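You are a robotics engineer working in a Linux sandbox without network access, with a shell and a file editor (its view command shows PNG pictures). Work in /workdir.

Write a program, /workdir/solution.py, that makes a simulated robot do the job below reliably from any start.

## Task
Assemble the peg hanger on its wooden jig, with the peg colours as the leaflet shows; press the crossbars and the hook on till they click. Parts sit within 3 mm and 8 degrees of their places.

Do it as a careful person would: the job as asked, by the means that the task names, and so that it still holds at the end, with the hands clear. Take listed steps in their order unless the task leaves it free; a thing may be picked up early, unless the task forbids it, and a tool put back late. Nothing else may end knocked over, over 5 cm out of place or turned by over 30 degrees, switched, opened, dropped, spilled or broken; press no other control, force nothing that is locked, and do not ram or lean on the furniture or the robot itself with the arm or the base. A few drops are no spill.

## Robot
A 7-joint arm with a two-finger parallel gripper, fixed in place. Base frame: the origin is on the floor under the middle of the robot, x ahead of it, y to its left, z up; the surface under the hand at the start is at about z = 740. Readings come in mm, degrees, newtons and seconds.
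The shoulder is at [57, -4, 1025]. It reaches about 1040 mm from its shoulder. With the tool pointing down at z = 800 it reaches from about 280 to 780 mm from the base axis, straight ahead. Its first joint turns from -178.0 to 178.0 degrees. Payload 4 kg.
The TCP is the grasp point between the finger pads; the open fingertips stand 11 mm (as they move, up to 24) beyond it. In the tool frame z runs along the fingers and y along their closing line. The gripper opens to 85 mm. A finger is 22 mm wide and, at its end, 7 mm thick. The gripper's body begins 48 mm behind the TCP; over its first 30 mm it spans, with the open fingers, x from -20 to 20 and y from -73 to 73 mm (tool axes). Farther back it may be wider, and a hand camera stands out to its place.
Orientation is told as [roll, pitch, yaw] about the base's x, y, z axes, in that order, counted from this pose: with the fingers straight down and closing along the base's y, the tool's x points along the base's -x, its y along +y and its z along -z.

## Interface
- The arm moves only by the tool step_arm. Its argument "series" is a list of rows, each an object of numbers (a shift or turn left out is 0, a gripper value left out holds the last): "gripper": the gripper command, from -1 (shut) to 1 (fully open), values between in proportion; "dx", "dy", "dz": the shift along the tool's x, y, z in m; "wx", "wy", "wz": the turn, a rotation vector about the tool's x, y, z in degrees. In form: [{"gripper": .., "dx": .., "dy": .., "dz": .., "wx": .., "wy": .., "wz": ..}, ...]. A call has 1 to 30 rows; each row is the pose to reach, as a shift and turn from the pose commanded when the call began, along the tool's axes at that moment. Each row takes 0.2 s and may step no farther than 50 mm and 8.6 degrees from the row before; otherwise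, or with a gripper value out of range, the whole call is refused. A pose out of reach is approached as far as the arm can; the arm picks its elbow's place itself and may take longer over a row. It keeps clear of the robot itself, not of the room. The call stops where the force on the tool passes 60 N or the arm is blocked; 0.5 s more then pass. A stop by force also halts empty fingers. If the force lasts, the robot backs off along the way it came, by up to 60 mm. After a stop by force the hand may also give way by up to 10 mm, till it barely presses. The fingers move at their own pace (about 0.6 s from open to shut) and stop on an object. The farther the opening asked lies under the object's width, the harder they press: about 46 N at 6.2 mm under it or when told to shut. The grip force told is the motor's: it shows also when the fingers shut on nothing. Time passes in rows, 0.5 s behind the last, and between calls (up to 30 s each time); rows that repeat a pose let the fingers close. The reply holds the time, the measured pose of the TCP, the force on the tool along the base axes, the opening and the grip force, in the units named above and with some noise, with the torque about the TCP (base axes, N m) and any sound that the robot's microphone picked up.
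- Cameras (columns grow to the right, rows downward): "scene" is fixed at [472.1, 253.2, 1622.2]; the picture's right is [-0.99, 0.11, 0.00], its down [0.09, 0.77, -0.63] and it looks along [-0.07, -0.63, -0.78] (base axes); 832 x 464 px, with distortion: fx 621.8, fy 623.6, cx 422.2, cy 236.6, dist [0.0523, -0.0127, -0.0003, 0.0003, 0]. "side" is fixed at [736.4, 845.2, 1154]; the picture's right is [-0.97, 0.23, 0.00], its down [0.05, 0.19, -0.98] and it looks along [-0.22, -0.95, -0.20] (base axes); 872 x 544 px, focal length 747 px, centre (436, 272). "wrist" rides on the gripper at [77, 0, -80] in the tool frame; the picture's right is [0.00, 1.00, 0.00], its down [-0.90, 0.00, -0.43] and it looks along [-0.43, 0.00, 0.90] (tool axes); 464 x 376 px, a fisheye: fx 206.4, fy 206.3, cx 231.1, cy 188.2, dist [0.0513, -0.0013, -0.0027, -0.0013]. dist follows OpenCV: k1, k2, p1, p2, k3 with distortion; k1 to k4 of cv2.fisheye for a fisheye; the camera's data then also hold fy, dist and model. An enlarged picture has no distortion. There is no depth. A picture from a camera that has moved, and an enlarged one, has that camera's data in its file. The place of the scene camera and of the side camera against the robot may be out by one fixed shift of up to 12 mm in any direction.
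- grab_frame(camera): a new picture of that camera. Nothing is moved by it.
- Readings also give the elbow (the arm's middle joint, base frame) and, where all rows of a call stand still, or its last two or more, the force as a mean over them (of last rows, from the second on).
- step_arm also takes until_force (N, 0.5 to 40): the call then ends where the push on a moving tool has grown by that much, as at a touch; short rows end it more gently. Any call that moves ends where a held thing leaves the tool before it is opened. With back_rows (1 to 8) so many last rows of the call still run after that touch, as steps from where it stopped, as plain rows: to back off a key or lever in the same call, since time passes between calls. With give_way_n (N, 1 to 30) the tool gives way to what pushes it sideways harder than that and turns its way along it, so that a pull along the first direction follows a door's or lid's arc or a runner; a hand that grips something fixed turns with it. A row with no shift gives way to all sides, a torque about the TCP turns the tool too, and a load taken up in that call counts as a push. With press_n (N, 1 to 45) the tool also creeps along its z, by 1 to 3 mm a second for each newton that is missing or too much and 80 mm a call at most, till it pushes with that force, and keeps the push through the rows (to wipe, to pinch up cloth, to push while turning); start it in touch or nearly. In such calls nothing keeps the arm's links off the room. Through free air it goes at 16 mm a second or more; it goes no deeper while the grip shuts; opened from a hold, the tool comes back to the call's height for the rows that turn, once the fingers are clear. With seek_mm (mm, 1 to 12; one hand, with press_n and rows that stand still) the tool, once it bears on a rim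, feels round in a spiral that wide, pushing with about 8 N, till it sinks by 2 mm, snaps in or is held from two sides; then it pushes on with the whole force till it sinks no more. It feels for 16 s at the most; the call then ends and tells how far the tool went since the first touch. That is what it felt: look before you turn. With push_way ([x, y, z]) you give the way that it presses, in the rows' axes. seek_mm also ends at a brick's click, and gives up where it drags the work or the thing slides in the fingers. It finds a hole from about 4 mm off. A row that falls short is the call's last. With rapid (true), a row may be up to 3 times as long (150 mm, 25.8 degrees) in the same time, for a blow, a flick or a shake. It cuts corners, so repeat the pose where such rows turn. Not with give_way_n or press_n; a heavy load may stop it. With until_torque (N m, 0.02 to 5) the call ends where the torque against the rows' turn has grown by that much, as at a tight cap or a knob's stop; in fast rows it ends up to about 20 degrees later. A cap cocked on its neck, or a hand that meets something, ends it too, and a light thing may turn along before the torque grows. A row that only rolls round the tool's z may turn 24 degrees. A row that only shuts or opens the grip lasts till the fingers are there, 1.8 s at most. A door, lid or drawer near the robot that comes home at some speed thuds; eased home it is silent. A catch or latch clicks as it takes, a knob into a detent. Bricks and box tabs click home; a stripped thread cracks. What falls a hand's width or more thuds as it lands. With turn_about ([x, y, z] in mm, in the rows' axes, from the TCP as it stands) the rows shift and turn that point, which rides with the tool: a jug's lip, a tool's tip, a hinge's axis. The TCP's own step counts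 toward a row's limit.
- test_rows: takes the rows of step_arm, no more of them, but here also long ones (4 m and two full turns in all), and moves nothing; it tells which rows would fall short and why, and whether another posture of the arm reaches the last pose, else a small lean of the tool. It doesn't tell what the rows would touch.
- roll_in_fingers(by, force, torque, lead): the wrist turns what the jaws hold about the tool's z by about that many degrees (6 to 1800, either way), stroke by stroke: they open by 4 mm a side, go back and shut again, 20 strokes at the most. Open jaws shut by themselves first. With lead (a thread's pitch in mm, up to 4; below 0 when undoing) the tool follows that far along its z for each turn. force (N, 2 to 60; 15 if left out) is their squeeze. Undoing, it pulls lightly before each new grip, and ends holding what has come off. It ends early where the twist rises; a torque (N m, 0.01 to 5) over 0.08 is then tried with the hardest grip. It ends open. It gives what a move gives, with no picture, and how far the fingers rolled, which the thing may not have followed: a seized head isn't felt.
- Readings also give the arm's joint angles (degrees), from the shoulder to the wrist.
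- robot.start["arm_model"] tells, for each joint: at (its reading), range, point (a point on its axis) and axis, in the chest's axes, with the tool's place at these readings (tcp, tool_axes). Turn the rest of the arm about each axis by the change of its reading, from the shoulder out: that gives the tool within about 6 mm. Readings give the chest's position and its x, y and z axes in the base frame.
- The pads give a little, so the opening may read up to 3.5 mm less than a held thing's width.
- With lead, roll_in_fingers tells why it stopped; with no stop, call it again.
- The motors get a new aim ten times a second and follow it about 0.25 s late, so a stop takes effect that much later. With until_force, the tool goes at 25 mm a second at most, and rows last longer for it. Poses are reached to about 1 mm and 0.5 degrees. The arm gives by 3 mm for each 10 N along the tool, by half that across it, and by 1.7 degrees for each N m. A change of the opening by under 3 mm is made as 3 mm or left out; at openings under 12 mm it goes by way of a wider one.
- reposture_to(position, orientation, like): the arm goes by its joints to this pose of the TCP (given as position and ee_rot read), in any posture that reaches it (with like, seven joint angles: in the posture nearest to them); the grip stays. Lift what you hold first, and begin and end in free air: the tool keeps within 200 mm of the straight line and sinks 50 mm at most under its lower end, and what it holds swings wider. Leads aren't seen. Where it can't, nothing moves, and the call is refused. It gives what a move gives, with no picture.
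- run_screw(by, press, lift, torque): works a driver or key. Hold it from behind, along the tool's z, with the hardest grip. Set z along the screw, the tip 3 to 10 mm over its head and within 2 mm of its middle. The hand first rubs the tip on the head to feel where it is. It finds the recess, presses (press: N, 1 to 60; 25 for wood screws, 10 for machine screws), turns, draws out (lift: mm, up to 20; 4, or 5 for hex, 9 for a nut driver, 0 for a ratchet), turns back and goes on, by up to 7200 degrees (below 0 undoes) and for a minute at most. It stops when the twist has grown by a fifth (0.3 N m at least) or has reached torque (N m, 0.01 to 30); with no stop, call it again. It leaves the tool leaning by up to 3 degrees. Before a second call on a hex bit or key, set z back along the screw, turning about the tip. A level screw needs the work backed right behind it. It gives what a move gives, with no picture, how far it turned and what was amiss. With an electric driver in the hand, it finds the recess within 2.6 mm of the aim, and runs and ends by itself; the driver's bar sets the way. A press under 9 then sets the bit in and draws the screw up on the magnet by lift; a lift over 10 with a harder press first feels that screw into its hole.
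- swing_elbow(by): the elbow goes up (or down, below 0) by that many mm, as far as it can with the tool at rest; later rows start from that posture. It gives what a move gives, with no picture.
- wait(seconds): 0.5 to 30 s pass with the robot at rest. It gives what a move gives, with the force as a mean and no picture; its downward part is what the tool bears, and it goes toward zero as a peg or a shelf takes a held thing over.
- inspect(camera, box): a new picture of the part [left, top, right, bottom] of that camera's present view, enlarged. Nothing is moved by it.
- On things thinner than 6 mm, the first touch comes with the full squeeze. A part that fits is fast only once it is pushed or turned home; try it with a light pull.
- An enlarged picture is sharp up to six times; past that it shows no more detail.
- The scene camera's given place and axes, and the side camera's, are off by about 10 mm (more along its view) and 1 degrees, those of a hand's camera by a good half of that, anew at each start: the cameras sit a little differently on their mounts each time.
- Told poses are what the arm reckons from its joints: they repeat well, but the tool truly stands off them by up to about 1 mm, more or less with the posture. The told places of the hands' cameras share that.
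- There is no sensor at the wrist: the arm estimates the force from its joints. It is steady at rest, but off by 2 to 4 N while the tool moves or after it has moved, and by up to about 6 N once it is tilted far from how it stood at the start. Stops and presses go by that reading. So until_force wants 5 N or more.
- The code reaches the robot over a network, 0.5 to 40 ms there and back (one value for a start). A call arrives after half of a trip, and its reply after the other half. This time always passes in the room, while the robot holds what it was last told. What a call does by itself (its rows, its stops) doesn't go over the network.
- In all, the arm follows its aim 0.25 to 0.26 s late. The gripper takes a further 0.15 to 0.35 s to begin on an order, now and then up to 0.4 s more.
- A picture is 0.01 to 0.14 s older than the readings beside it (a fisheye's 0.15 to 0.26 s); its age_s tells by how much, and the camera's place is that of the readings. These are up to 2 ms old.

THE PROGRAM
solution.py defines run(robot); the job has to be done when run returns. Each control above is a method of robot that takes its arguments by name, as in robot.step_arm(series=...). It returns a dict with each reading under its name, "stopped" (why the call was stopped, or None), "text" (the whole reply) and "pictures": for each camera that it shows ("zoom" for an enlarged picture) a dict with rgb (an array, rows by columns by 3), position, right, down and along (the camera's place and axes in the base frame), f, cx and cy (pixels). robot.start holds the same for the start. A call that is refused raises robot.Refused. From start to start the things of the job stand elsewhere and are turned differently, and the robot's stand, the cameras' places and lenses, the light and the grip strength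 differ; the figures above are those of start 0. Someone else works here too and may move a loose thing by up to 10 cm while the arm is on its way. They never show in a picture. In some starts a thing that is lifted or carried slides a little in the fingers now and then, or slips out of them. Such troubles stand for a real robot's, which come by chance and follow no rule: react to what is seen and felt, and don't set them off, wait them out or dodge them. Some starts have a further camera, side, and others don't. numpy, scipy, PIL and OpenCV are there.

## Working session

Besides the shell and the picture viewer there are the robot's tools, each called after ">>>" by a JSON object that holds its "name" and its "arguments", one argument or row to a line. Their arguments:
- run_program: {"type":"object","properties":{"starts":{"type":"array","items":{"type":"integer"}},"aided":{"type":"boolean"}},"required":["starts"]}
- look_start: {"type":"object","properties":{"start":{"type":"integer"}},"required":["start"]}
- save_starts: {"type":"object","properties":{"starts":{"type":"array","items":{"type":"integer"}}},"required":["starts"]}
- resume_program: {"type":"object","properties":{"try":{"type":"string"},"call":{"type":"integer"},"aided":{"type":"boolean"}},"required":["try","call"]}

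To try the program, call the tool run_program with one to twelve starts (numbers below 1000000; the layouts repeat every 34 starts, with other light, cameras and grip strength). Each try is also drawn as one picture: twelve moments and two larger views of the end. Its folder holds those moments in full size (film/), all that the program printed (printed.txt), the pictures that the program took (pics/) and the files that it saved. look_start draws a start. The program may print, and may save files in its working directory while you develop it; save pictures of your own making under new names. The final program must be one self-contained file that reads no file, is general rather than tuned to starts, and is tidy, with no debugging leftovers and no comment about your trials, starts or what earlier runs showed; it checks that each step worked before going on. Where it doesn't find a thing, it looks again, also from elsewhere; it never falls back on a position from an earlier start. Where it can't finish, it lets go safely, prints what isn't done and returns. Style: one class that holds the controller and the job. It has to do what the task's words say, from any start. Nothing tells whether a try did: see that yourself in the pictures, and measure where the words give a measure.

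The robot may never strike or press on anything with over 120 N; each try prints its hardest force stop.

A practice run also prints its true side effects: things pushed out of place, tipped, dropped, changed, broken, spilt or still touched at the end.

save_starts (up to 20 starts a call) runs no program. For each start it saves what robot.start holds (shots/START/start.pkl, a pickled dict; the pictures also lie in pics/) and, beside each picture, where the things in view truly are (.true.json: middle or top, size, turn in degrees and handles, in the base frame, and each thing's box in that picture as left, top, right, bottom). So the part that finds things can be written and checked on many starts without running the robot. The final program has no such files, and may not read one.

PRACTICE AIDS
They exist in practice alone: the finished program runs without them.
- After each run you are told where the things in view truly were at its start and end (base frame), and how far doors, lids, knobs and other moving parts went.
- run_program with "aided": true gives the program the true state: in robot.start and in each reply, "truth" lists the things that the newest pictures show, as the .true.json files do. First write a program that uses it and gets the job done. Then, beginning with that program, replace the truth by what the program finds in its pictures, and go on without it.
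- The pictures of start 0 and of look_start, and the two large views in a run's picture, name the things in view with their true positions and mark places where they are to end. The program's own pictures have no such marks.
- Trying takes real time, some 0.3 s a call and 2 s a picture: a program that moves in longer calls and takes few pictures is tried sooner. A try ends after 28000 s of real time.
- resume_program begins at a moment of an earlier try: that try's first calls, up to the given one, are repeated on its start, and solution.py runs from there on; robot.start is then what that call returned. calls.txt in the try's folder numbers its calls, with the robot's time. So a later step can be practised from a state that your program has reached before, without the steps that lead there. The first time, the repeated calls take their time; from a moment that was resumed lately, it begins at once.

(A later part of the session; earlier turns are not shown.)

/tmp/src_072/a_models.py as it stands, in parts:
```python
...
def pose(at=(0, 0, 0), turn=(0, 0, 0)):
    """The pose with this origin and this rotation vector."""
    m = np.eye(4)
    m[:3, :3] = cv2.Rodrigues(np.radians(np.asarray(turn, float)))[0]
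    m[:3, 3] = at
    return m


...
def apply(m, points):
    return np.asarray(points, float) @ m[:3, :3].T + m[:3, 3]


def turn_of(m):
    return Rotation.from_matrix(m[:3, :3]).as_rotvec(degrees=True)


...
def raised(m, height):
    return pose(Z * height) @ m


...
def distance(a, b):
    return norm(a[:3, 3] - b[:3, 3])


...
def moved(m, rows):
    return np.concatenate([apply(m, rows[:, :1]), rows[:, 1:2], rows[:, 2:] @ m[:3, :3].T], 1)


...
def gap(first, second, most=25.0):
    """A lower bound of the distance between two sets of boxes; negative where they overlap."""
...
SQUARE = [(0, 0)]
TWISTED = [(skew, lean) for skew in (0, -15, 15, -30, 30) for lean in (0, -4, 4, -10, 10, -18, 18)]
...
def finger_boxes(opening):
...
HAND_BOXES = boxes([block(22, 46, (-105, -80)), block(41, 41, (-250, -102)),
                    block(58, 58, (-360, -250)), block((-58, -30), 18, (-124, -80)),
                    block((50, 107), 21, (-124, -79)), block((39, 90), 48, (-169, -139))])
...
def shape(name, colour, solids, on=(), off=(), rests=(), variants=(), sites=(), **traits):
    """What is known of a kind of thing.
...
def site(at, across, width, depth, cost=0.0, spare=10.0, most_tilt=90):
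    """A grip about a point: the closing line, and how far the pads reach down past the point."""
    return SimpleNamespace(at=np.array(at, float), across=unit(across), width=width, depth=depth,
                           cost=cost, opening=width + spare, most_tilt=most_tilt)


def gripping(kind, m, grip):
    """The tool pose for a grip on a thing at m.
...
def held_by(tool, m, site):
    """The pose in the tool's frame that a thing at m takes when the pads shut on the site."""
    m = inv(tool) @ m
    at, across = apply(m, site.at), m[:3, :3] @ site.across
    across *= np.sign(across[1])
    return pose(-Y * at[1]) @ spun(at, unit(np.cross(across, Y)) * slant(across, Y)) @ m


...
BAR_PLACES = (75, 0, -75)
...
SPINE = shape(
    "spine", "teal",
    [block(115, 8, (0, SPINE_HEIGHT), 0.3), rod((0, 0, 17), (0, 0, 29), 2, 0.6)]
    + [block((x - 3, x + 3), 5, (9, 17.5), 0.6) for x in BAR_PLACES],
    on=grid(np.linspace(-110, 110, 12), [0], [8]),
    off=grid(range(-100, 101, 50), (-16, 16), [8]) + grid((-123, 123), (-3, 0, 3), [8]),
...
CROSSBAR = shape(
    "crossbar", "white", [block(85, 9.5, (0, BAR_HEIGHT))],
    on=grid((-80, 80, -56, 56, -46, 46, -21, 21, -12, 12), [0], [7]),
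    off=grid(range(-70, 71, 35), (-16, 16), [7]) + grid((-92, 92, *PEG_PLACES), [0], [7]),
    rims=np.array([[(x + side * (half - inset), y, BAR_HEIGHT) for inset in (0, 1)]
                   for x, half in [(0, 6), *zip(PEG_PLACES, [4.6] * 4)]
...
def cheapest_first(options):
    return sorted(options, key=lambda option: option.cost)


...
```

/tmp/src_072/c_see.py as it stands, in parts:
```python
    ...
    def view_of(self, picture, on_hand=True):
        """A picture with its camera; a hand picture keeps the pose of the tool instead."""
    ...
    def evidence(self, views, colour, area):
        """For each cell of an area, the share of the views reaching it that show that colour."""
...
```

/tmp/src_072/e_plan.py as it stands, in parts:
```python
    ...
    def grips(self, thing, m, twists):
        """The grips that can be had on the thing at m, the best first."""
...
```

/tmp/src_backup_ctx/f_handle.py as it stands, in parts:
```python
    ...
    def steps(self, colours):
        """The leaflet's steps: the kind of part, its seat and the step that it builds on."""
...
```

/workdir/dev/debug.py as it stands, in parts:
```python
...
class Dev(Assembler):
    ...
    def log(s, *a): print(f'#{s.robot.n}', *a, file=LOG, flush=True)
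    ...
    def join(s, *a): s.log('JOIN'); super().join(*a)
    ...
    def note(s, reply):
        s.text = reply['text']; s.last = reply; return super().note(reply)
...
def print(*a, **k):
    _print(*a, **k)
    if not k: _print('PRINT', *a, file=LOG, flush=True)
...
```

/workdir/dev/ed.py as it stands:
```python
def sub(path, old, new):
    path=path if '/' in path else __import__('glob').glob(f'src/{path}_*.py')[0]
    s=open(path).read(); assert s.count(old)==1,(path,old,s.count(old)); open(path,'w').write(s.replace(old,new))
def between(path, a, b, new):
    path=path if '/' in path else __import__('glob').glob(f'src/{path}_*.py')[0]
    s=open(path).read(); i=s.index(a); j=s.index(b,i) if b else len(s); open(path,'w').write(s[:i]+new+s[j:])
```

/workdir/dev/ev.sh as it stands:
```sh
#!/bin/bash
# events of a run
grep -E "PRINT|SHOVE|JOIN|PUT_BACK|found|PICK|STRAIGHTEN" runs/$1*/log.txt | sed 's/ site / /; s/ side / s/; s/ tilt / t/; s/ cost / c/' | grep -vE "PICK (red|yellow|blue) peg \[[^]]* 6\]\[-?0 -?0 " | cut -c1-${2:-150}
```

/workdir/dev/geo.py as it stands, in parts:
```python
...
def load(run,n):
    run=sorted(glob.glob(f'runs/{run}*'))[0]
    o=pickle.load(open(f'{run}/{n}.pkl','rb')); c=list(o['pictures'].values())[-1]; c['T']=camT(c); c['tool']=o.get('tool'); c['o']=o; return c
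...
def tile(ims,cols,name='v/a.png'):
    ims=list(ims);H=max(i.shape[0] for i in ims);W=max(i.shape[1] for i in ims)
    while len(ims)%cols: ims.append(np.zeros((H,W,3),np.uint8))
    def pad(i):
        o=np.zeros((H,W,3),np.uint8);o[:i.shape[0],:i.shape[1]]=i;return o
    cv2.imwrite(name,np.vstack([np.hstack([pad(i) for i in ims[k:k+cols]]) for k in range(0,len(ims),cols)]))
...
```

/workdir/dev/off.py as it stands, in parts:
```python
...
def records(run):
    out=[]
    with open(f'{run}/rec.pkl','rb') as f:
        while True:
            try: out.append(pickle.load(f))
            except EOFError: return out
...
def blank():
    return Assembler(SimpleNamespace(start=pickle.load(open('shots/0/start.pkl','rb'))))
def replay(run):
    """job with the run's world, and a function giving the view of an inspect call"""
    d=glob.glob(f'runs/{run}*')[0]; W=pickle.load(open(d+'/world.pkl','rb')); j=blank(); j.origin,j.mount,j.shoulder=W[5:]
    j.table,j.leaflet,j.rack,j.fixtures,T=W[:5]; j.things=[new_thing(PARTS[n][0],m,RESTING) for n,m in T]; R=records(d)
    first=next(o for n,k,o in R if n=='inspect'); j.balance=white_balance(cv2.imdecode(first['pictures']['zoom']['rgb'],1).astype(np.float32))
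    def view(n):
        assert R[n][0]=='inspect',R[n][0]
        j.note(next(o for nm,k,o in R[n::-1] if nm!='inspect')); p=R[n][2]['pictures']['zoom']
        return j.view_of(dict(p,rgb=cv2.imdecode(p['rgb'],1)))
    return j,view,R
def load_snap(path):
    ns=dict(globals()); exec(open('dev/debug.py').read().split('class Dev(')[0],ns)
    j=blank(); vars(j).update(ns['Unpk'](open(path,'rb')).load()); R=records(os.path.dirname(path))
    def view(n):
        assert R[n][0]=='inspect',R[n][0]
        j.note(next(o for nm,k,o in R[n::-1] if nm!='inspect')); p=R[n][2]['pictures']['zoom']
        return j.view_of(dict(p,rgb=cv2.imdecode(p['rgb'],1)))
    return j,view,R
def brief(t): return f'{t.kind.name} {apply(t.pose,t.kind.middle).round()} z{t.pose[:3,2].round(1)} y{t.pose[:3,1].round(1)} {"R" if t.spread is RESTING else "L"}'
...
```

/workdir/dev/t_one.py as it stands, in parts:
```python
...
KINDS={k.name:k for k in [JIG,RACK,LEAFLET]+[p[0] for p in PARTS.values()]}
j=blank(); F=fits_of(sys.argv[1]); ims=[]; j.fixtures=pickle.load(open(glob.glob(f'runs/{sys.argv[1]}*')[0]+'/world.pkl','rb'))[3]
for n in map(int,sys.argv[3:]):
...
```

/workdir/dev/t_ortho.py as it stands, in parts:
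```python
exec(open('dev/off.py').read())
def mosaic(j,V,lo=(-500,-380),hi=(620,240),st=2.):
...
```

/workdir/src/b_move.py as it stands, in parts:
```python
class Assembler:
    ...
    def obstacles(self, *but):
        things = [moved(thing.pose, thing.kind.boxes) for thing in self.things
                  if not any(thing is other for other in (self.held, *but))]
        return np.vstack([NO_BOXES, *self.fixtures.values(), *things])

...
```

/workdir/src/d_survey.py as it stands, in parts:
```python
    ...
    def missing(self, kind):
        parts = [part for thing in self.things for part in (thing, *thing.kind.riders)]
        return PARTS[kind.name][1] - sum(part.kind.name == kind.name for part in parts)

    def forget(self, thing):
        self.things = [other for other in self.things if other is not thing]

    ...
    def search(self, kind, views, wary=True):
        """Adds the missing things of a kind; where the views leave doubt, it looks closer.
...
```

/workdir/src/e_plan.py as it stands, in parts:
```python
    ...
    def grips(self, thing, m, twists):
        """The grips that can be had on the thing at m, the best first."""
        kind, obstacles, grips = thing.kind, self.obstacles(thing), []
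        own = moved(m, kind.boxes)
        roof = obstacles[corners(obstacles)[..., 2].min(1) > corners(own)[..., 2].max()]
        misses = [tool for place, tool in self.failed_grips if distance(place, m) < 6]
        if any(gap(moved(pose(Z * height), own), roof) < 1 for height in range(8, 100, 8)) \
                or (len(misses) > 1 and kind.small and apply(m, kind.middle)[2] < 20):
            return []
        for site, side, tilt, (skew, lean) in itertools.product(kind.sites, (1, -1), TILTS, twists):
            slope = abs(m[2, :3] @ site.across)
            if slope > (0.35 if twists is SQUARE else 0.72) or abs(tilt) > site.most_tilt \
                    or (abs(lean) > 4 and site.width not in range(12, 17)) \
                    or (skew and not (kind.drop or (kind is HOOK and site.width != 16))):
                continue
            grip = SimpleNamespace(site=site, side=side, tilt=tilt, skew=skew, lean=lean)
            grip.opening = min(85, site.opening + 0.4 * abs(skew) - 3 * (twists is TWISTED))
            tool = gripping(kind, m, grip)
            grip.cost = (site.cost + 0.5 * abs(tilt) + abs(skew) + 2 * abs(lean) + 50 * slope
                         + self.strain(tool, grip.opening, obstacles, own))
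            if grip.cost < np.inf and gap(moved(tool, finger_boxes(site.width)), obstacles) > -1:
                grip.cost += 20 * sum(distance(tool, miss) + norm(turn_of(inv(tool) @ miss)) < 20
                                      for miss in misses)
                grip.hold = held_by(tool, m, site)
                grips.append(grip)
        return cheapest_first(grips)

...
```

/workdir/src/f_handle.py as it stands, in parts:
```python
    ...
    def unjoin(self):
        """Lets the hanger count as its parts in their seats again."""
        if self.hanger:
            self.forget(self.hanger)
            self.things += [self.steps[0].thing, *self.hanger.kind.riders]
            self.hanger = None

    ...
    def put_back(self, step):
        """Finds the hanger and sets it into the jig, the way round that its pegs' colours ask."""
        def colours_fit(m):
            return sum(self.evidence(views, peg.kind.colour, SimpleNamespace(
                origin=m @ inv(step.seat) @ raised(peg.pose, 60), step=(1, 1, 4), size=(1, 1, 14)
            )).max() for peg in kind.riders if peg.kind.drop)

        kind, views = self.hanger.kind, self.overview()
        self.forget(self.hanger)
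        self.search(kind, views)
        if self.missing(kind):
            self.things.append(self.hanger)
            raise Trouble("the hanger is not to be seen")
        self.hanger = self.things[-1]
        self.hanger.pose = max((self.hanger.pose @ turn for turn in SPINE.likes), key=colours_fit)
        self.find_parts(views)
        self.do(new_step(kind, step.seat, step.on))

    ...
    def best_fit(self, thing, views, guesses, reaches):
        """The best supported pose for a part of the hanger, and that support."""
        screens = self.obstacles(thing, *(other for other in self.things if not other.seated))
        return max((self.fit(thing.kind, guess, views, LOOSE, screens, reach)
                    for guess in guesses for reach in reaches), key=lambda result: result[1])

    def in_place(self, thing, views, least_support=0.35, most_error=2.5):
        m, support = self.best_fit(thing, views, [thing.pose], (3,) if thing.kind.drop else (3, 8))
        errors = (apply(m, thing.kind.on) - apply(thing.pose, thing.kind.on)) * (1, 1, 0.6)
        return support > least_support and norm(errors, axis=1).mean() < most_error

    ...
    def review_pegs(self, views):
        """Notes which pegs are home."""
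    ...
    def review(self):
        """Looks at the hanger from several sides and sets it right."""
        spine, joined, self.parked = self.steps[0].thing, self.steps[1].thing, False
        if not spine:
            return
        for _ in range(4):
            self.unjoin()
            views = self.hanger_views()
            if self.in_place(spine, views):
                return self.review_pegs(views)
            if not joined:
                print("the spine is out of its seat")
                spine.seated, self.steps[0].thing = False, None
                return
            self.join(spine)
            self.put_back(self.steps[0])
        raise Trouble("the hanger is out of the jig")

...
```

```bash
cd /workdir && ls runs | tail -10 && bash dev/ev.sh 075_start413 160 | head -70
```

```text
073_start479
074_start479
075_start410
075_start411
075_start412
075_start413
075_start414
075_start415
075_start416
075_start417
#37   found crossbar [233.2 13.8 0][-0 0 90.6]
#37   found crossbar [158.3 28.4 -0][-0 0 78.7]
#37   found crossbar [276 8.5 0][-0 0 87.7]
#37   found spine [332.2 16.1 -0][0 -0 93.3]
#37   found hook [-123.9 91.5 9.5][-87 44.8 -41.1]
#39 PICK hook [-123.9 91.5 9.5][-87 44.8 -41.1] [0 0 17] w 16 s1 t-42 0 10 c75 -> [191.9 12.1 -0][0 0 120]
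#52 PICK spine [332.2 16.1 -0][0 -0 93.3] [0 0 5] w 16 s1 t0 0 0 c0 -> [0 0 70][0 0 0]
#69 PICK crossbar [158.3 28.4 -0][-0 0 78.7] [50 0 4] w 19 s1 t0 0 0 c25 -> [75 0 80][0 0 90]
#109 PICK crossbar [276 8.5 0][-0 0 87.7] [0 0 4] w 19 s1 t4 0 0 c2 -> [0 0 80][0 0 90]
#130 PICK crossbar [233.2 13.8 0][-0 0 90.6] [-50 0 4] w 19 s1 t0 0 0 c25 -> [-75 0 80][0 0 90]
PRINT TESTDROP red peg [-38 50 114]
PRINT the arm was stopped on its way (test)
#238   found hook [192 11.1 0][-0 0 109.6]
#238   found red peg [126.8 79 12][-19.1 -114.9 119]
#238 PICK red peg [126.8 79 12][-19.1 -114.9 119] [0 0 12] w 10.4 s1 t10 30 0 c89 -> [305 72 4][-67.8 -67.8 70.2]
PRINT no free way for the hand
PRINT a red peg is out of its seat
PRINT a red peg is out of its seat
#376   found hook [192.1 11.4 0][-0 0 109.7]
#376   found red peg [303.3 71.5 4][68 -67.5 -69.9]
PRINT LOST red peg
PRINT the crossbar is not where it should be
#515   found hook [192.1 11.5 0][-0 0 110.1]
#515   found red peg [303.6 71.6 4][68.1 -67.4 -69.8]
#515 PICK red peg [84.4 -66.2 38.4][1.1 6.1 -0.3] [0 0 62] w 12 s1 t20 0 0 c29 -> [232 32 0][0 0 0]
PRINT the fingers met something near the red peg
#521 STRAIGHTEN [14 29 83 92 -10 76 -67]
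#648   found hook [192.3 11.1 0][-0 0 109.8]
#648   found red peg [303.6 71.6 4][68 -67.5 -69.9]
#648   found red peg [73.8 -65 39.1][0.8 14.1 -3.4]
#648 PICK red peg [73.8 -65 39.1][0.8 14.1 -3.4] [0 0 62] w 12 s1 t0 0 0 c40 -> [232 32 0][0 0 0]
#660 PICK red peg [231.8 32.1 0][0 0 0.1] [0 0 62] w 12 s1 t0 0 0 c0 -> [75 -68 51][0 0 0]
PRINT the red peg is not where it should be
#705   found hook [192 11.4 0][-0 0 109.8]
#705   found red peg [253.4 32.9 5][-123.6 0.6 130.3]
#705   found red peg [303.4 71.4 4][68 -67.5 -69.9]
#705 PICK red peg [189.1 72.3 0][0 0 -0.1] [0 0 62] w 12 s1 t0 0 0 c0 -> [75 -68 51][0 0 0]
PRINT the crossbar is not where it should be
#729 JOIN
#729 PUT_BACK
PRINT the hanger is not to be seen
#760 JOIN
#760 PUT_BACK
#802 PICK spine [13.7 -14.1 46.2][26.1 -3.8 -166.9] [-38 0 5] w 16 s1 t0 0 0 c4 -> [0 0 70][0 0 0]
#861   found hook [191.8 11 0][-0 -0 109.6]
#861   found red peg [303.5 71.4 4][68 -67.5 -69.9]
#861   found red peg [253.4 32.8 5][-123.6 0.6 130.3]
#861 PICK red peg [195.6 71.9 0][0.1 0 179.7] [0 0 62] w 12 s1 t0 0 0 c0 -> [75 -68 51][0 0 0]
#884 PICK red peg [303.5 71.4 4][68 -67.5 -69.9] [0 0 40] w 10.4 s-1 t-32 0 0 c74 -> [272 72 0][0 0 -60]
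#895 PICK red peg [272.1 71.7 0][-0 0 -60.1] [0 0 62] w 12 s-1 t0 0 0 c0 -> [75 -33 51][0 0 0]
#915 SHOVE red peg fingers [220 33 7] [-1 0 0.1] [225.3 10.3 25.9] psi 90 lean 36 [25 93 0] -> [247 113 3]
#935   SHOVED to [226 116 7] [-0.9 -0.4 0.1]
#935 PICK red peg [255.7 130 5][110.4 24.2 -116.3] [0 0 62] w 12 s-1 t0 0 0 c27 -> [239 72 5][0 87 0]
#947 PICK red peg [238.4 71.4 5][-0.1 87 0.1] [0 0 62] w 12 s-1 t-32 0 0 c45 -> [272 72 0][0 0 30]
#958 PICK red peg [272.1 71.9 0][0 -0 30.2] [0 0 62] w 12 s1 t0 0 0 c0 -> [75 33 51][0 0 0]
PRINT TESTDROP yellow peg [-76 60 114]
PRINT the arm was stopped on its way (test)
#1103   found hook [192 11.1 0][-0 0 110]
#1103   found yellow peg [-27.5 85.7 4.9][-120.2 7.5 126.7]
#1103 PICK yellow peg [-27.5 85.7 4.9][-120.2 7.5 126.7] [0 0 62] w 12 s1 t32 0 0 c83 -> [272 72 0][-0 -0 -150]
PRINT no free way for the hand
#1122 JOIN
#1122 PUT_BACK
#1152 PICK spine [6.2 -3.2 76.9][4.4 -0.6 -3.4] [-38 0 5] w 16 s1 t0 0 0 c4 -> [0 0 70][0 0 0]
#1198   found hook [191.8 11.2 0][-0 -0 109.8]
#1198   found yellow peg [243.7 56.3 5][-22.3 84.9 23.5]
#1198 PICK yellow peg [243.7 56.3 5][-22.3 84.9 23.5] [0 0 62] w 12 s1 t32 0 0 c43 -> [272 72 0][-0 -0 -150]
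#1210 PICK yellow peg [271.9 72 0][-0 0 -150] [0 0 62] w 12 s1 t0 0 0 c0 -> [0 68 51][0 0 0]
PRINT the blue peg does not go into its seat
#1396   found hook [192 11.2 0][-0 0 109.7]
```

```bash
cd /workdir && L=runs/075_start413/log.txt; awk -F'[# ]' '$2>=238 && $2<=262' $L | grep -v "fit.*peg v[39]" | cut -c1-170 | head -40; echo ...;  awk -F'[# ]' '$2>=1103 && $2<=1122' $L | grep -v "fit.*peg v[39]" | cut -c1-170 | head -24
```

```text
#238  fit318 red peg v12 sup 0.83 [126.8 79 12.2][-19.4 -114.4 119.7] d [3.3 3.6 -0.3] [-0.6 -0.2 1.1]
#238  fit319 red peg v12 sup 0.57 [126.9 78.9 12.3][79.4 53.7 -83.1] d [3.6 3.5 1.1] [-3.8 -2.1 1.6]
#238  fit320 red peg v12 sup 0.66 [127.2 78.9 13.5][-35.6 -116.9 128.7] d [3.8 3.5 1.2] [8.9 28.4 -0]
#238  fit321 red peg v12 sup 0.56 [126.6 79 12.5][23.7 -97.9 89.4] d [3.2 3.5 0.1] [-0.4 0.9 1.4]
#238  fit322 red peg v12 sup 0.47 [106.1 16.3 16.9][12.4 120.4 109.5] d [3.5 3.3 0.3] [-4.4 -5.3 2.1]
#238  fit323 red peg v12 sup 0.42 [105.5 16 16.4][-59.3 75.7 50.2] d [3.4 2.9 1.2] [-1.8 -5 1]
#238  fit324 red peg v12 sup 0.79 [126.8 79 12][-19.1 -114.9 119] d [-0 -0 0] [-0 0 0]
#238   found hook [192 11.1 0][-0 0 109.6]
#238   found red peg [126.8 79 12][-19.1 -114.9 119]
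#238 PICK red peg [126.8 79 12][-19.1 -114.9 119] site [0 0 12] w 10.4 side 1 tilt 10 30 0 cost 89 -> [305 72 4][-67.8 -67.8 70.2]
#239  step13 g31 [132.9 76.6 104.2] psi 41 lean 10 err [-0.4 -0.1 0.2] 0.2 F [1 -1 0] op 31.7  
#240  fit325 red peg v1 sup 0.83 [126.7 79.4 12][-19 -115 119] d [0 0.3 0] [0 -0 0.1]
#241  step3  [132.1 75.5 94.7] psi 41 lean 10 err [0.2 -0.4 0.5] 0.1 F [0 0 0] op 31.7  
#242  step18 uf [123.7 68.8 34.7] psi 41 lean 10 err [-0.3 -0.3 -0.4] 0.2 F [1 0 0] op 31.7  
#243  step3 g0 [123.7 68.7 34.8] psi 41 lean 10 err [-0.4 -0.4 -0.3] 0.1 F [1 -1 0] op 9.9  
#244  step7  [123.5 69 75.4] psi 41 lean 10 err [-0.6 -0 0.3] 0.0 F [0 0 -2] op 9.9  
#244 SET_DOWN
#245  step9  [123.3 69.2 135] psi 41 lean 10 err [-0.1 0.1 -0.4] 0.0 F [0 0 -2] op 9.9  
#245 SET_DOWN
#246  step13  [294.1 72.2 67.1] psi 0 lean 10 err [0.1 0.2 0.3] 0.2 F [0 -2 0] op 9.9  
#247  step18 uf [293.9 71.3 26.6] psi 0 lean 10 err [-0.1 -0.7 3.8] 0.2 F [0 -1 0] op 9.9 stopped in row 17: the force on the tool chan ["stopped in row 17: the force on 
#248  step2  [293.9 71.1 26.6] psi 0 lean 10 err [0.1 -0.2 0.3] 0.1 F [0 -1 0] op 9.9  
#249  step3 g18 [293.9 71.1 26.6] psi 0 lean 10 err [0.1 -0.2 0.3] 0.1 F [0 -1 0] op 17.9  
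#250  step8  [305.7 70.9 96] psi 0 lean 10 err [0 -0.4 0.4] 0.0 F [0 -1 -2] op 17.9  
#250 REVIEW
#251  step13 g85 [-16.7 30.1 248] psi -0 lean 15 err [-0.4 0.1 0.2] 0.2 F [0 0 -1] op 85.1  
#253  step20 g85 [-0.4 64.8 243.4] psi 90 lean 20 err [-0.4 -0.2 -0.1] 0.2 F [2 -1 -1] op 85.1  
#255  step20 g85 [16.4 30.2 247.5] psi 180 lean 15 err [0 0.2 -0.3] 0.1 F [2 -1 0] op 85.1  
#256  fit326 spine v3 sup 0.57 [1 -0.1 69.6][0.1 -1.7 0.3] d [0.6 -0.2 -0.4] [0.1 -1.7 0.3]
#256  fit327 spine v3 sup 0.57 [0.8 -0.1 69.6][0.2 -1.9 0.3] d [0.4 -0.2 -0.4] [0.2 -1.9 0.3]
#257  step18 g60 [75.2 -33 196.8] psi 90 lean 0 err [0.2 0 -0] 0.4 F [0 -1 -1] op 60.5  
#258  step3  [74.9 -32.5 187.1] psi 90 lean 0 err [-0.1 0.5 0.3] 0.2 F [0 -1 0] op 60.5  
#259  step15 uf [75.4 -33.1 126.5] psi 90 lean 0 err [0.4 -0.1 -0.3] 0.2 F [2 0 0] op 60.5  
#260  step3 g18 [75.4 -33.3 127.4] psi 90 lean 0 err [0.4 -0.3 0.6] 0.1 F [1 0 1] op 17.9  
#261  step3 g60 [75.1 -33.2 126.7] psi 90 lean 0 err [0.1 -0.2 -0.1] 0.1 F [2 0 -1] op 60.0  
#262  step6  [75.6 -33 197.2] psi 90 lean 0 err [0.6 0 0.4] 0.1 F [0 0 -2] op 60.0  
...
#1103  fit2740 yellow peg v12 sup 0.40 [-93.5 93.5 6.7][-64.7 77.1 -71.5] d [-4.9 -0.1 -0.3] [3.2 3.4 -2.1]
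#1103  fit2741 yellow peg v12 sup 0.37 [-94 94 8.2][5.4 93.5 -5.9] d [-5.4 0.4 0.2] [0.1 5.6 -2.1]
#1103  fit2742 yellow peg v12 sup 0.37 [-93.4 94.3 7.1][-57.9 81.5 -66] d [-4.9 0.1 -0.3] [-33.2 8.2 -2.9]
#1103  fit2743 yellow peg v12 sup 0.49 [-93.7 94.4 9.7][-130.6 19.4 -120.4] d [-5.3 0.6 0.6] [-34.6 10.9 -1.4]
#1103  fit2744 yellow peg v12 sup 0.57 [-27.7 85.6 5.3][67.7 -73.1 -75.8] d [-4.6 -0.1 -0.6] [2.4 1.9 -1.6]
#1103  fit2745 yellow peg v12 sup 0.68 [-27.4 85.7 4.3][-120.2 7.9 127.1] d [-4.2 0.2 0.1] [0.1 5.2 -2.1]
#1103  fit2746 yellow peg v12 sup 0.79 [-27.5 85.7 4.9][-120.2 7.5 126.7] d [-0.1 0 -0] [-0 0 -0]
#1103   found hook [192 11.1 0][-0 0 110]
#1103   found yellow peg [-27.5 85.7 4.9][-120.2 7.5 126.7]
#1103 PICK yellow peg [-27.5 85.7 4.9][-120.2 7.5 126.7] site [0 0 62] w 12 side 1 tilt 32 0 0 cost 83 -> [272 72 0][-0 -0 -150]
#1104  step21 g21 [-131.4 98.9 87.2] psi 173 lean 32 err [0.4 0.2 -0.1] 0.1 F [1 -1 2] op 20.8  
#1105  fit2747 yellow peg v1 sup 0.85 [-27.6 85.7 4.9][-120.2 7.5 126.7] d [-0.1 -0 -0] [0 0 -0]
#1106  step3  [-127 97.4 78.7] psi 173 lean 32 err [-0.3 -0.7 -0.1] 0.1 F [1 -1 2] op 20.8  
#1107  step18 uf [-95.3 94.1 27.7] psi 173 lean 32 err [-0.2 -0 -0.2] 0.1 F [2 -1 2] op 20.8  
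#1108  step3 g0 [-95.2 94.2 27.7] psi 173 lean 32 err [-0.1 0.1 -0.2] 0.1 F [2 -1 2] op 12.0  
#1109  step6  [-95.2 94.2 68.3] psi 173 lean 32 err [-0.1 0.1 0.4] 0.1 F [1 -1 1] op 12.0  
#1109 SET_DOWN
#1110  step9  [-95.1 93.6 128.2] psi 173 lean 32 err [0.1 -0.6 -0.1] 0.0 F [0 -2 1] op 12.0  
#1110 SET_DOWN
#1112  step37  [302.8 89.9 68.2] psi 30 lean 32 err [0.3 0.3 0.2] 0.2 F [0 0 0] op 12.0  
#1113  step18 uf [302.4 90 27.5] psi 30 lean 32 err [-0.1 0.4 3.7] 0.1 F [0 0 2] op 12.0 stopped in row 17: the force on the tool chan ["stopped in row 17: the force on t
#1114  step2  [302.5 89.9 27.5] psi 30 lean 32 err [0.1 -0.1 0.3] 0.0 F [0 0 2] op 12.0  
#1115  step3 g20 [302.6 89.9 27.3] psi 30 lean 32 err [0.2 -0.1 0.1] 0.0 F [1 0 1] op 20.0  
#1116  step8  [335 108.4 86.5] psi 30 lean 32 err [0.2 -0.1 -0.2] 0.0 F [1 0 1] op 20.0  
```

```bash
cd /workdir && cat > /tmp/showc.py <<'EOF'
exec(open('dev/off.py').read())
d=glob.glob(f'runs/{sys.argv[1]}*')[0]; R=records(d); cols=int(sys.argv[2]); ims=[]
for n in map(int,sys.argv[3:]):
    while R[n][0]!='inspect': n+=1
    im=cv2.imdecode(R[n][2]['pictures']['zoom']['rgb'],1)[:,:,::-1]; s=1500/cols/max(im.shape[:2])
    im=cv2.resize(im,None,fx=s,fy=s); cv2.putText(im,str(n),(5,22),0,0.8,(0,255,255),2); ims.append(im)
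tile(ims,cols)
EOF
grep -n "REVIEW" runs/075_start413/log.txt | head -12 | tr '\n' ' '; python /tmp/showc.py 075_start413 4 213 239 258 260 395 700 724 726 762 803 825 1104
```

```text
280:#207 REVIEW 544:#250 REVIEW 1125:#394 REVIEW 1694:#520 REVIEW 2283:#663 REVIEW 2619:#723 REVIEW 2648:#754 REVIEW 3339:#1072 REVIEW 3543:#1116 REVIEW 4012:#1365 REVIEW 4245:#1477 REVIEW 4492:#1593 REVIEW 
```

View /workdir/v/a.png

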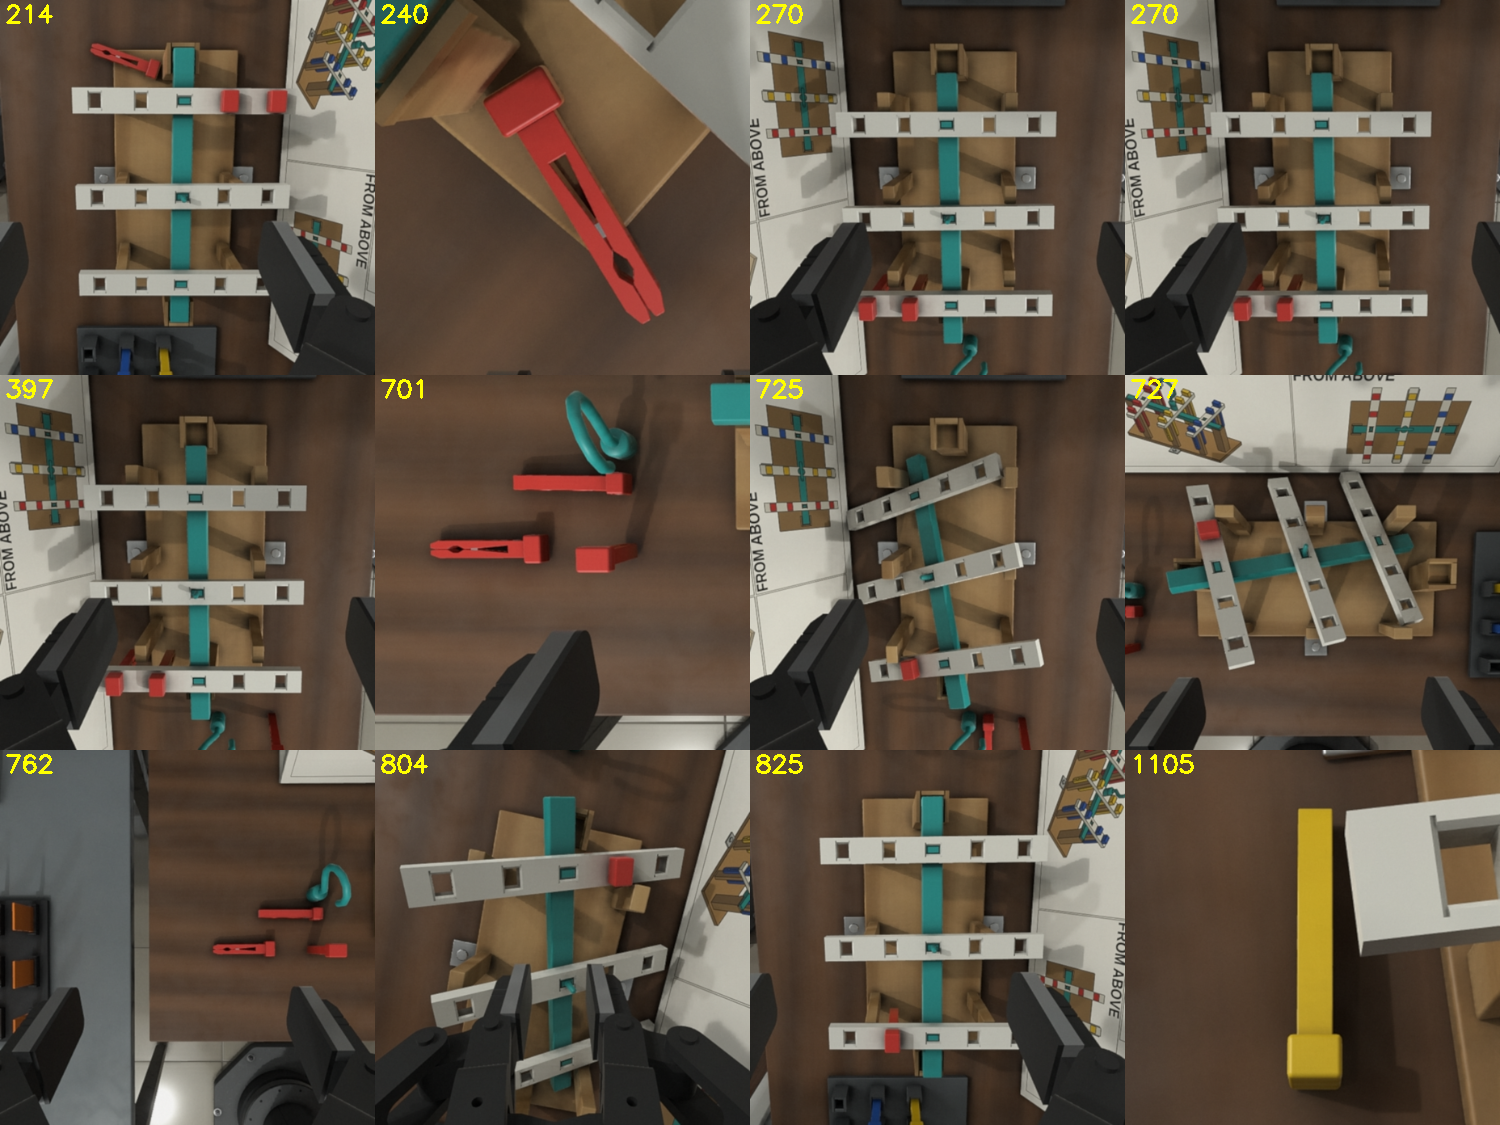

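```bash
cd /workdir && cat > /tmp/rv.py <<'EOF'
exec(open('dev/off.py').read())
import multiprocessing as mp, re
def one(d):
    out=[]; R=records(d); ns=dict(globals()); exec(open('dev/debug.py').read().split('class Dev(')[0],ns)
    for n in [int(m[1]) for m in re.finditer(r'#(\d+) REVIEW',open(d+'/log.txt').read())][:14]:
        j=blank(); vars(j).update(ns['Unpk'](open(f'{d}/snap{n}.pkl','rb')).load())
        if not j.steps or not j.steps[1].thing: continue
        j.unjoin(); V=[]
        for k in [k for k in range(n+1,min(len(R),n+14)) if R[k][0]=='inspect'][:3]:
            j.note(next(o for nm,_,o in R[k::-1] if nm!='inspect')); p=R[k][2]['pictures']['zoom']
            V.append(j.view_of(dict(p,rgb=cv2.imdecode(p['rgb'],1))))
        if len(V)<3: continue
        r=[]
        for s in j.steps[:4]:
            if s.thing:
                t=s.thing; m,sup=j.best_fit(t,V,[t.pose],(3,8)); e=norm((apply(m,t.kind.on)-apply(t.pose,t.kind.on))*(1,1,.6),axis=1).mean(); r.append((sup,e))
        out.append((d[5:],n,r))
    return out
with mp.Pool(2) as p: A=sum(p.map(one,[d for pat in sys.argv[1:] for d in sorted(glob.glob(f'runs/{pat}*'))]),[])
pickle.dump(A,open('/tmp/rv.pkl','wb'))
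good=0
for d,n,r in A:
    if r[0][0]>0.85 and all(s>0.6 and e<1.5 for s,e in r): good+=1
    else: print(d,n,' '.join(f'{s:.2f}/{e:.1f}' for s,e in r))
print(good,'plainly good of',len(A))
EOF
timeout 570 python /tmp/rv.py 075 074 064 068
```

```text
075_start410 291 0.00/0.0 0.05/3.3 0.05/6.0 0.00/0.0
075_start411 458 0.00/0.0 0.00/0.0 0.06/3.9 0.00/0.0
075_start412 591 0.82/0.5 0.91/0.9 0.88/0.8 0.91/0.7
075_start413 250 0.57/1.4 0.13/3.0 0.13/4.9 0.00/0.0
075_start413 394 0.47/1.2 0.11/2.7 0.12/9.3 0.00/0.0
075_start413 520 0.50/1.6 0.12/4.1 0.14/9.1 0.00/0.0
075_start413 663 0.49/0.9 0.11/3.5 0.15/9.0 0.00/0.0
075_start413 723 0.33/16.1 0.26/9.9 0.13/15.1 0.10/19.4
075_start413 754 0.30/13.3 0.85/18.7 0.16/14.9 0.10/20.0
075_start413 1116 0.91/8.5 0.12/10.3 0.84/9.1 0.91/7.1
075_start414 316 0.00/0.0 0.05/3.0 0.11/9.9 0.00/0.0
075_start414 519 0.77/0.5 0.88/1.0 0.72/1.0 0.78/0.6
075_start414 640 0.00/0.0 0.07/3.8 0.07/8.0 0.00/0.0
075_start416 324 0.00/0.0 0.06/3.2 0.12/8.5 0.04/3.5
074_start479 89 0.00/0.0 0.00/0.0 0.05/3.5 0.00/0.0
064_start403 470 0.00/0.0 0.00/0.0 0.00/0.0 0.00/0.0
064_start404 610 0.00/0.0 0.59/2.3 0.00/0.0 0.00/0.0
064_start405 96 0.91/0.4 0.16/7.4
064_start405 388 0.00/0.0 0.00/0.0 0.00/0.0 0.00/0.0
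064_start406 436 0.00/0.0 0.86/0.7 0.00/0.0 0.00/0.0
064_start406 576 0.00/0.0 0.86/0.9 0.00/0.0 0.00/0.0
064_start406 727 0.00/0.0 0.86/0.9 0.00/0.0 0.00/0.0
064_start406 818 0.00/0.0 0.86/0.9 0.00/0.0 0.00/0.0
064_start406 975 0.00/0.0 0.86/1.0 0.00/0.0 0.00/0.0
064_start407 507 0.00/0.0 0.81/1.2 0.00/0.0 0.00/0.0
064_start407 654 0.00/0.0 0.62/1.4 0.00/0.0 0.00/0.0
064_start407 804 0.00/0.0 0.81/1.4 0.00/0.0 0.00/0.0
064_start407 882 0.00/0.0 0.81/1.4 0.00/0.0 0.00/0.0
064_start407 1008 0.00/0.0 0.81/1.3 0.00/0.0 0.00/0.0
064_start407 1159 0.00/0.0 0.55/1.3 0.00/0.0 0.00/0.0
064_start408 102 0.94/0.6 0.53/0.7 0.99/0.7
064_start408 167 0.94/0.4 0.53/1.1 0.97/0.4
068_start449 373 0.00/0.0 0.08/4.0 0.12/10.6 0.00/0.0
068_start449 406 0.00/0.0 0.09/3.8 0.14/9.7 0.00/0.0
068_start450 399 0.98/1.7 0.84/1.0 0.70/1.3 0.84/1.3
068_start454 507 0.98/1.4 0.89/2.4 0.80/1.7 0.83/1.6
107 plainly good of 143
```

```bash
cd /workdir && ls runs/075_start413/snap{238,1103,754}* ; cat > /tmp/g.py <<'EOF'
exec(open('dev/off.py').read())
for n,col in ((238,'red'),(1103,'yellow')):
    j,view,R=load_snap(f'runs/075_start413/snap{n}.pkl')
    t=min((t for t in j.things if t.kind.colour==col and not t.seated),key=lambda t:abs(t.pose[2,2]))
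    t0=time.time(); G=j.grips(t,t.pose,SQUARE); G2=j.grips(t,t.pose,TWISTED); print(brief(t),len(G),len(G2),round(time.time()-t0,1))
    ob=j.obstacles(t)
    for g in cheapest_first(G+G2)[:6]:
        tool=gripping(t.kind,t.pose,g)
        f=[round(gap(moved(raised(tool,h),np.vstack([HAND_BOXES,finger_boxes(g.site.width)])),ob)) for h in range(0,110,10)]
        p=[round(gap(moved(raised(tool,h)@g.hold,t.kind.boxes),ob)) for h in range(0,110,10)]
        print(g.site.at,g.tilt,g.skew,g.lean,round(g.cost),f,p)
EOF
python /tmp/g.py
```

```text
runs/075_start413/snap1103.pkl
runs/075_start413/snap238.pkl
runs/075_start413/snap754.pkl
red peg [116 48 13] z[-0.3 -0.9 0] y[-0 -0 -1] R 0 24 2.5
[0 0 12] 10 30 0 84 [3, 5, 4, 3, 5, 15, 18, 18, 18, 20, 25] [0, 2, 2, 2, 2, 2, 0, -8, 0, 10, 20]
[0 0 12] -10 30 0 84 [3, 5, 4, 3, 5, 15, 18, 18, 18, 20, 25] [0, 2, 2, 2, 2, 2, 0, -8, 0, 10, 20]
[0 0 12] 20 30 0 84 [4, 10, 7, 6, 9, 18, 16, 16, 17, 25, 25] [0, 2, 2, 2, 2, 2, 0, -8, 0, 10, 20]
[0 0 12] -20 30 0 84 [4, 10, 7, 6, 9, 18, 16, 16, 17, 25, 25] [0, 2, 2, 2, 2, 2, 0, -8, 0, 10, 20]
[0 0 12] -32 30 0 89 [3, 12, 13, 13, 15, 18, 17, 17, 21, 25, 25] [0, 2, 2, 2, 2, 2, 0, -8, 0, 10, 20]
[0 0 12] 32 30 0 89 [3, 12, 13, 13, 15, 18, 17, 17, 21, 25, 25] [0, 2, 2, 2, 2, 2, 0, -8, 0, 10, 20]
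yellow peg [-60 90 7] z[-1 0.1 0.1] y[-0.1 -1 0] R 6 101 4.4
[0 0 12] -4 0 0 52 [3, 3, 4, 4, 5, 5, 12, 14, 14, 14, 17] [16, 17, 17, 22, 24, 14, 4, 1, 1, 2, 12]
[0 0 12] 4 0 0 52 [3, 3, 4, 4, 5, 5, 12, 14, 14, 14, 17] [16, 17, 17, 22, 24, 14, 4, 1, 1, 2, 12]
[0 0 12] -4 0 0 52 [3, 3, 4, 4, 5, 5, 12, 14, 14, 14, 17] [16, 17, 17, 22, 24, 14, 4, 1, 1, 2, 12]
[0 0 12] 4 0 0 52 [3, 3, 4, 4, 5, 5, 12, 14, 14, 14, 17] [16, 17, 17, 22, 24, 14, 4, 1, 1, 2, 12]
[0 0 61.5] 20 15 0 53 [10, 7, 3, 0, -1, 1, -2, -5, -1, 8, 18] [6, 7, 12, 22, 23, 14, 4, -3, -5, 3, 12]
[0 0 61.5] -20 15 0 53 [10, 7, 3, 0, -1, 1, -2, -5, -1, 8, 18] [6, 7, 12, 22, 23, 14, 4, -3, -5, 3, 12]
```

```bash
cd /workdir && python - <<'EOF'
exec(open('dev/ed.py').read())
sub('e','''        if any(gap(moved(pose(Z * height), own), roof) < 1 for height in range(8, 100, 8)) \\
                or (len(misses) > 1 and kind.small and apply(m, kind.middle)[2] < 20):
            return []
''','''
        def lifts_off(rows):
            way_up = np.vstack([moved(pose(Z * height), rows) for height in range(8, 100, 8)])
            return gap(way_up, roof, 2) > 1.3

        if not lifts_off(own) or (len(misses) > 1 and kind.small and apply(m, kind.middle)[2] < 20):
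            return []
''')
sub('e','''            if grip.cost < np.inf and gap(moved(tool, finger_boxes(site.width)), obstacles) > -1:
                grip.cost += 20 * sum(distance(tool, miss) + norm(turn_of(inv(tool) @ miss)) < 20
                                      for miss in misses)
                grip.hold = held_by(tool, m, site)
                grips.append(grip)
''','''            if grip.cost == np.inf:
                continue
            grip.hold, fingers = held_by(tool, m, site), moved(tool, finger_boxes(site.width))
            if gap(fingers, obstacles) > -1 \\
                    and lifts_off(np.vstack([fingers, moved(tool @ grip.hold, kind.boxes)])):
                grip.cost += 20 * sum(distance(tool, miss) + norm(turn_of(inv(tool) @ miss)) < 20
                                      for miss in misses)
                grips.append(grip)
''')
sub('f','''        spine, joined, self.parked = self.steps[0].thing, self.steps[1].thing, False
        if not spine:
            return
''','''        spine, self.parked = self.steps[0].thing, False
        bars = [step.thing for step in self.steps if step.kind is CROSSBAR and step.thing]
        if not spine:
            return
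''')
sub('f','''            if self.in_place(spine, views):
                return self.review_pegs(views)
            if not joined:
''','''            borne_out = any(self.in_place(bar, views, 0.35) for bar in bars)
            if self.in_place(spine, views, 0.35 if borne_out else 0.7):
                return self.review_pegs(views)
            if not bars:
''')
sub('f','least_support=0.35, most_error=2.5','least_support, most_error=2.5')
sub('f','''        """Finds the hanger and sets it into the jig, the way round that its pegs' colours ask."""
        def colours_fit(m):
            return sum(self.evidence(views, peg.kind.colour, SimpleNamespace(
                origin=m @ inv(step.seat) @ raised(peg.pose, 60), step=(1, 1, 4), size=(1, 1, 14)
            )).max() for peg in kind.riders if peg.kind.drop)
''','''        """Finds the hanger and sets it into the jig, the way round that its parts' colours ask."""
        def colours_fit(m):
            return sum(self.evidence(views, other.kind.colour, SimpleNamespace(
                origin=m @ inv(step.seat) @ other.seat @ pose(other.kind.on[0]),
                step=(1, 1, 4), size=(1, 1, 14 if other.kind.drop else 1)
            )).max() for other in self.steps[1:-1] if other.thing or other.kind.drop)
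''')
EOF
awk 'length>100' src/*.py; python /tmp/g.py
cat > /tmp/pb.py <<'EOF'
exec(open('dev/off.py').read())
import re
ns=dict(globals()); exec(open('dev/debug.py').read().split('class Dev(')[0],ns)
for d in [d for pat in sys.argv[1:] for d in sorted(glob.glob(f'runs/{pat}*'))]:
    log=open(d+'/log.txt').read(); R=None
    for n in [int(m[1]) for m in re.finditer(r'#(\d+) PUT_BACK',log)][:3]:
        R=R or records(d); r=max(int(m[1]) for m in re.finditer(r'#(\d+) REVIEW',log) if int(m[1])<n)
        j=blank(); vars(j).update(ns['Unpk'](open(f'{d}/snap{r}.pkl','rb')).load()); j.unjoin(); j.join(j.steps[0].thing); V=[]
        for k in [k for k in range(n+1,min(len(R),n+40)) if R[k][0]=='inspect'][:9]:
            j.note(next(o for nm,_,o in R[k::-1] if nm!='inspect')); p=R[k][2]['pictures']['zoom']
            V.append(j.view_of(dict(p,rgb=cv2.imdecode(p['rgb'],1))))
        kind=j.hanger.kind; j.forget(j.hanger); j.close_ups=lambda p:[]; j.search(kind,V)
        if j.missing(kind): print(d,n,'not found'); continue
        m0=j.things[-1].pose; step=j.steps[0]
        def cf(m,sel): return sum(j.evidence(V,o.kind.colour,SimpleNamespace(origin=m@inv(step.seat)@o.seat@pose(o.kind.on[0]),step=(1,1,4),size=(1,1,14 if o.kind.drop else 1))).max() for o in j.steps[1:-1] if (o.thing or o.kind.drop) and bool(o.kind.drop)==sel)
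        print(d[5:],n,m0[:3,3].round(),'pegs on',sum(bool(s.thing) for s in j.steps[4:-1]),[(round(float(cf(m0@t,True)),1),round(float(cf(m0@t,False)),1)) for t in SPINE.likes])
EOF
timeout 500 python /tmp/pb.py 075
```

```text
red peg [116 48 13] z[-0.3 -0.9 0] y[-0 -0 -1] R 0 2 3.0
[0 0 12] 32 15 -4 94 [5, 10, 9, 9, 15, 16, 16, 18, 24, 25, 25] [0, 6, 6, 6, 6, 6, 2, 1, 2, 11, 21]
[0 0 12] -32 15 4 94 [5, 10, 9, 9, 15, 16, 16, 18, 24, 25, 25] [0, 6, 6, 6, 6, 6, 2, 1, 2, 11, 21]
yellow peg [-60 90 7] z[-1 0.1 0.1] y[-0.1 -1 0] R 2 2 4.5
[0 0 12] -4 0 0 52 [3, 3, 4, 4, 5, 5, 12, 14, 14, 14, 17] [16, 17, 17, 22, 24, 14, 4, 1, 1, 2, 12]
[0 0 12] 4 0 0 52 [3, 3, 4, 4, 5, 5, 12, 14, 14, 14, 17] [16, 17, 17, 22, 24, 14, 4, 1, 1, 2, 12]
[0 0 12] -4 0 0 52 [3, 3, 4, 4, 5, 5, 12, 14, 14, 14, 17] [16, 17, 17, 22, 24, 14, 4, 1, 1, 2, 12]
[0 0 12] 4 0 0 52 [3, 3, 4, 4, 5, 5, 12, 14, 14, 14, 17] [16, 17, 17, 22, 24, 14, 4, 1, 1, 2, 12]
075_start410 297 [252 31 -0] pegs on 0 [(0.0, 3.0), (0.1, 3.0)]
075_start411 465 [253 31 -0] pegs on 5 [(5.0, 3.0), (1.0, 2.7)]
075_start413 729 [13 -14 45] pegs on 0 [(0.0, 0.5), (1.0, 0.0)]
075_start413 760 [13 -13 47] pegs on 0 [(0.0, 2.1), (1.0, 1.4)]
075_start413 1122 [6 -3 76] pegs on 6 [(3.6, 2.2), (5.2, 1.5)]
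075_start414 322 [253 29 0] pegs on 4 [(4.0, 2.6), (0.0, 2.7)]
075_start414 646 [252 31 0] pegs on 8 [(8.0, 2.6), (4.0, 2.3)]
075_start416 331 [252 30 0] pegs on 4 [(4.0, 3.0), (0.0, 2.7)]
```

```bash
cd /workdir && python - <<'EOF'
exec(open('dev/ed.py').read())
sub('f','''            )).max() for other in self.steps[1:-1] if other.thing or other.kind.drop)

''','''            )).max() for other in telling)

        telling = [other for other in self.steps if other.kind is CROSSBAR and other.thing]
        if len(telling) == len(BAR_PLACES):
            telling = [other for other in self.steps if other.kind.drop]
''')
EOF
sed -n '/def put_back/,/def hanger_views/p' src/f_handle.py; awk 'length>100' src/*.py
(echo "P={'peg':0.25,'crossbar':0.12,'spine':0.05,'hook':0.2}; MOST=3; NSET=20; SEED=7"; cat dev/m_drops.py) > /tmp/m_d.py && python dev/build.py dev /tmp/m_d.py; grep -n "fingers met\|does not reach\|does not go into\|is not where" runs/075_start41[1247]/log.txt runs/075_start415/log.txt
```

```text
    def put_back(self, step):
        """Finds the hanger and sets it into the jig, the way round that its parts' colours ask."""
        def colours_fit(m):
            return sum(self.evidence(views, other.kind.colour, SimpleNamespace(
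                origin=m @ inv(step.seat) @ other.seat @ pose(other.kind.on[0]),
                step=(1, 1, 4), size=(1, 1, 14 if other.kind.drop else 1)
            )).max() for other in telling)

        telling = [other for other in self.steps if other.kind is CROSSBAR and other.thing]
        if len(telling) == len(BAR_PLACES):
            telling = [other for other in self.steps if other.kind.drop]
        kind, views = self.hanger.kind, self.overview()
        self.forget(self.hanger)
        self.search(kind, views)
        if self.missing(kind):
            self.things.append(self.hanger)
            raise Trouble("the hanger is not to be seen")
        self.hanger = self.things[-1]
        self.hanger.pose = max((self.hanger.pose @ turn for turn in SPINE.likes), key=colours_fit)
        self.find_parts(views)
        self.do(new_step(kind, step.seat, step.on))

    def hanger_views(self):
2040 lines
unknown names set()
unknown attrs set()
runs/075_start411/log.txt:175:PRINT the crossbar does not go into its seat
runs/075_start412/log.txt:411:PRINT the arm does not reach its aim
runs/075_start414/log.txt:1991:PRINT the blue peg is not where it should be
runs/075_start414/log.txt:2179:PRINT the hook is not where it should be
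runs/075_start417/log.txt:181:PRINT the crossbar is not where it should be
runs/075_start415/log.txt:106:PRINT the fingers met something near the spine
```

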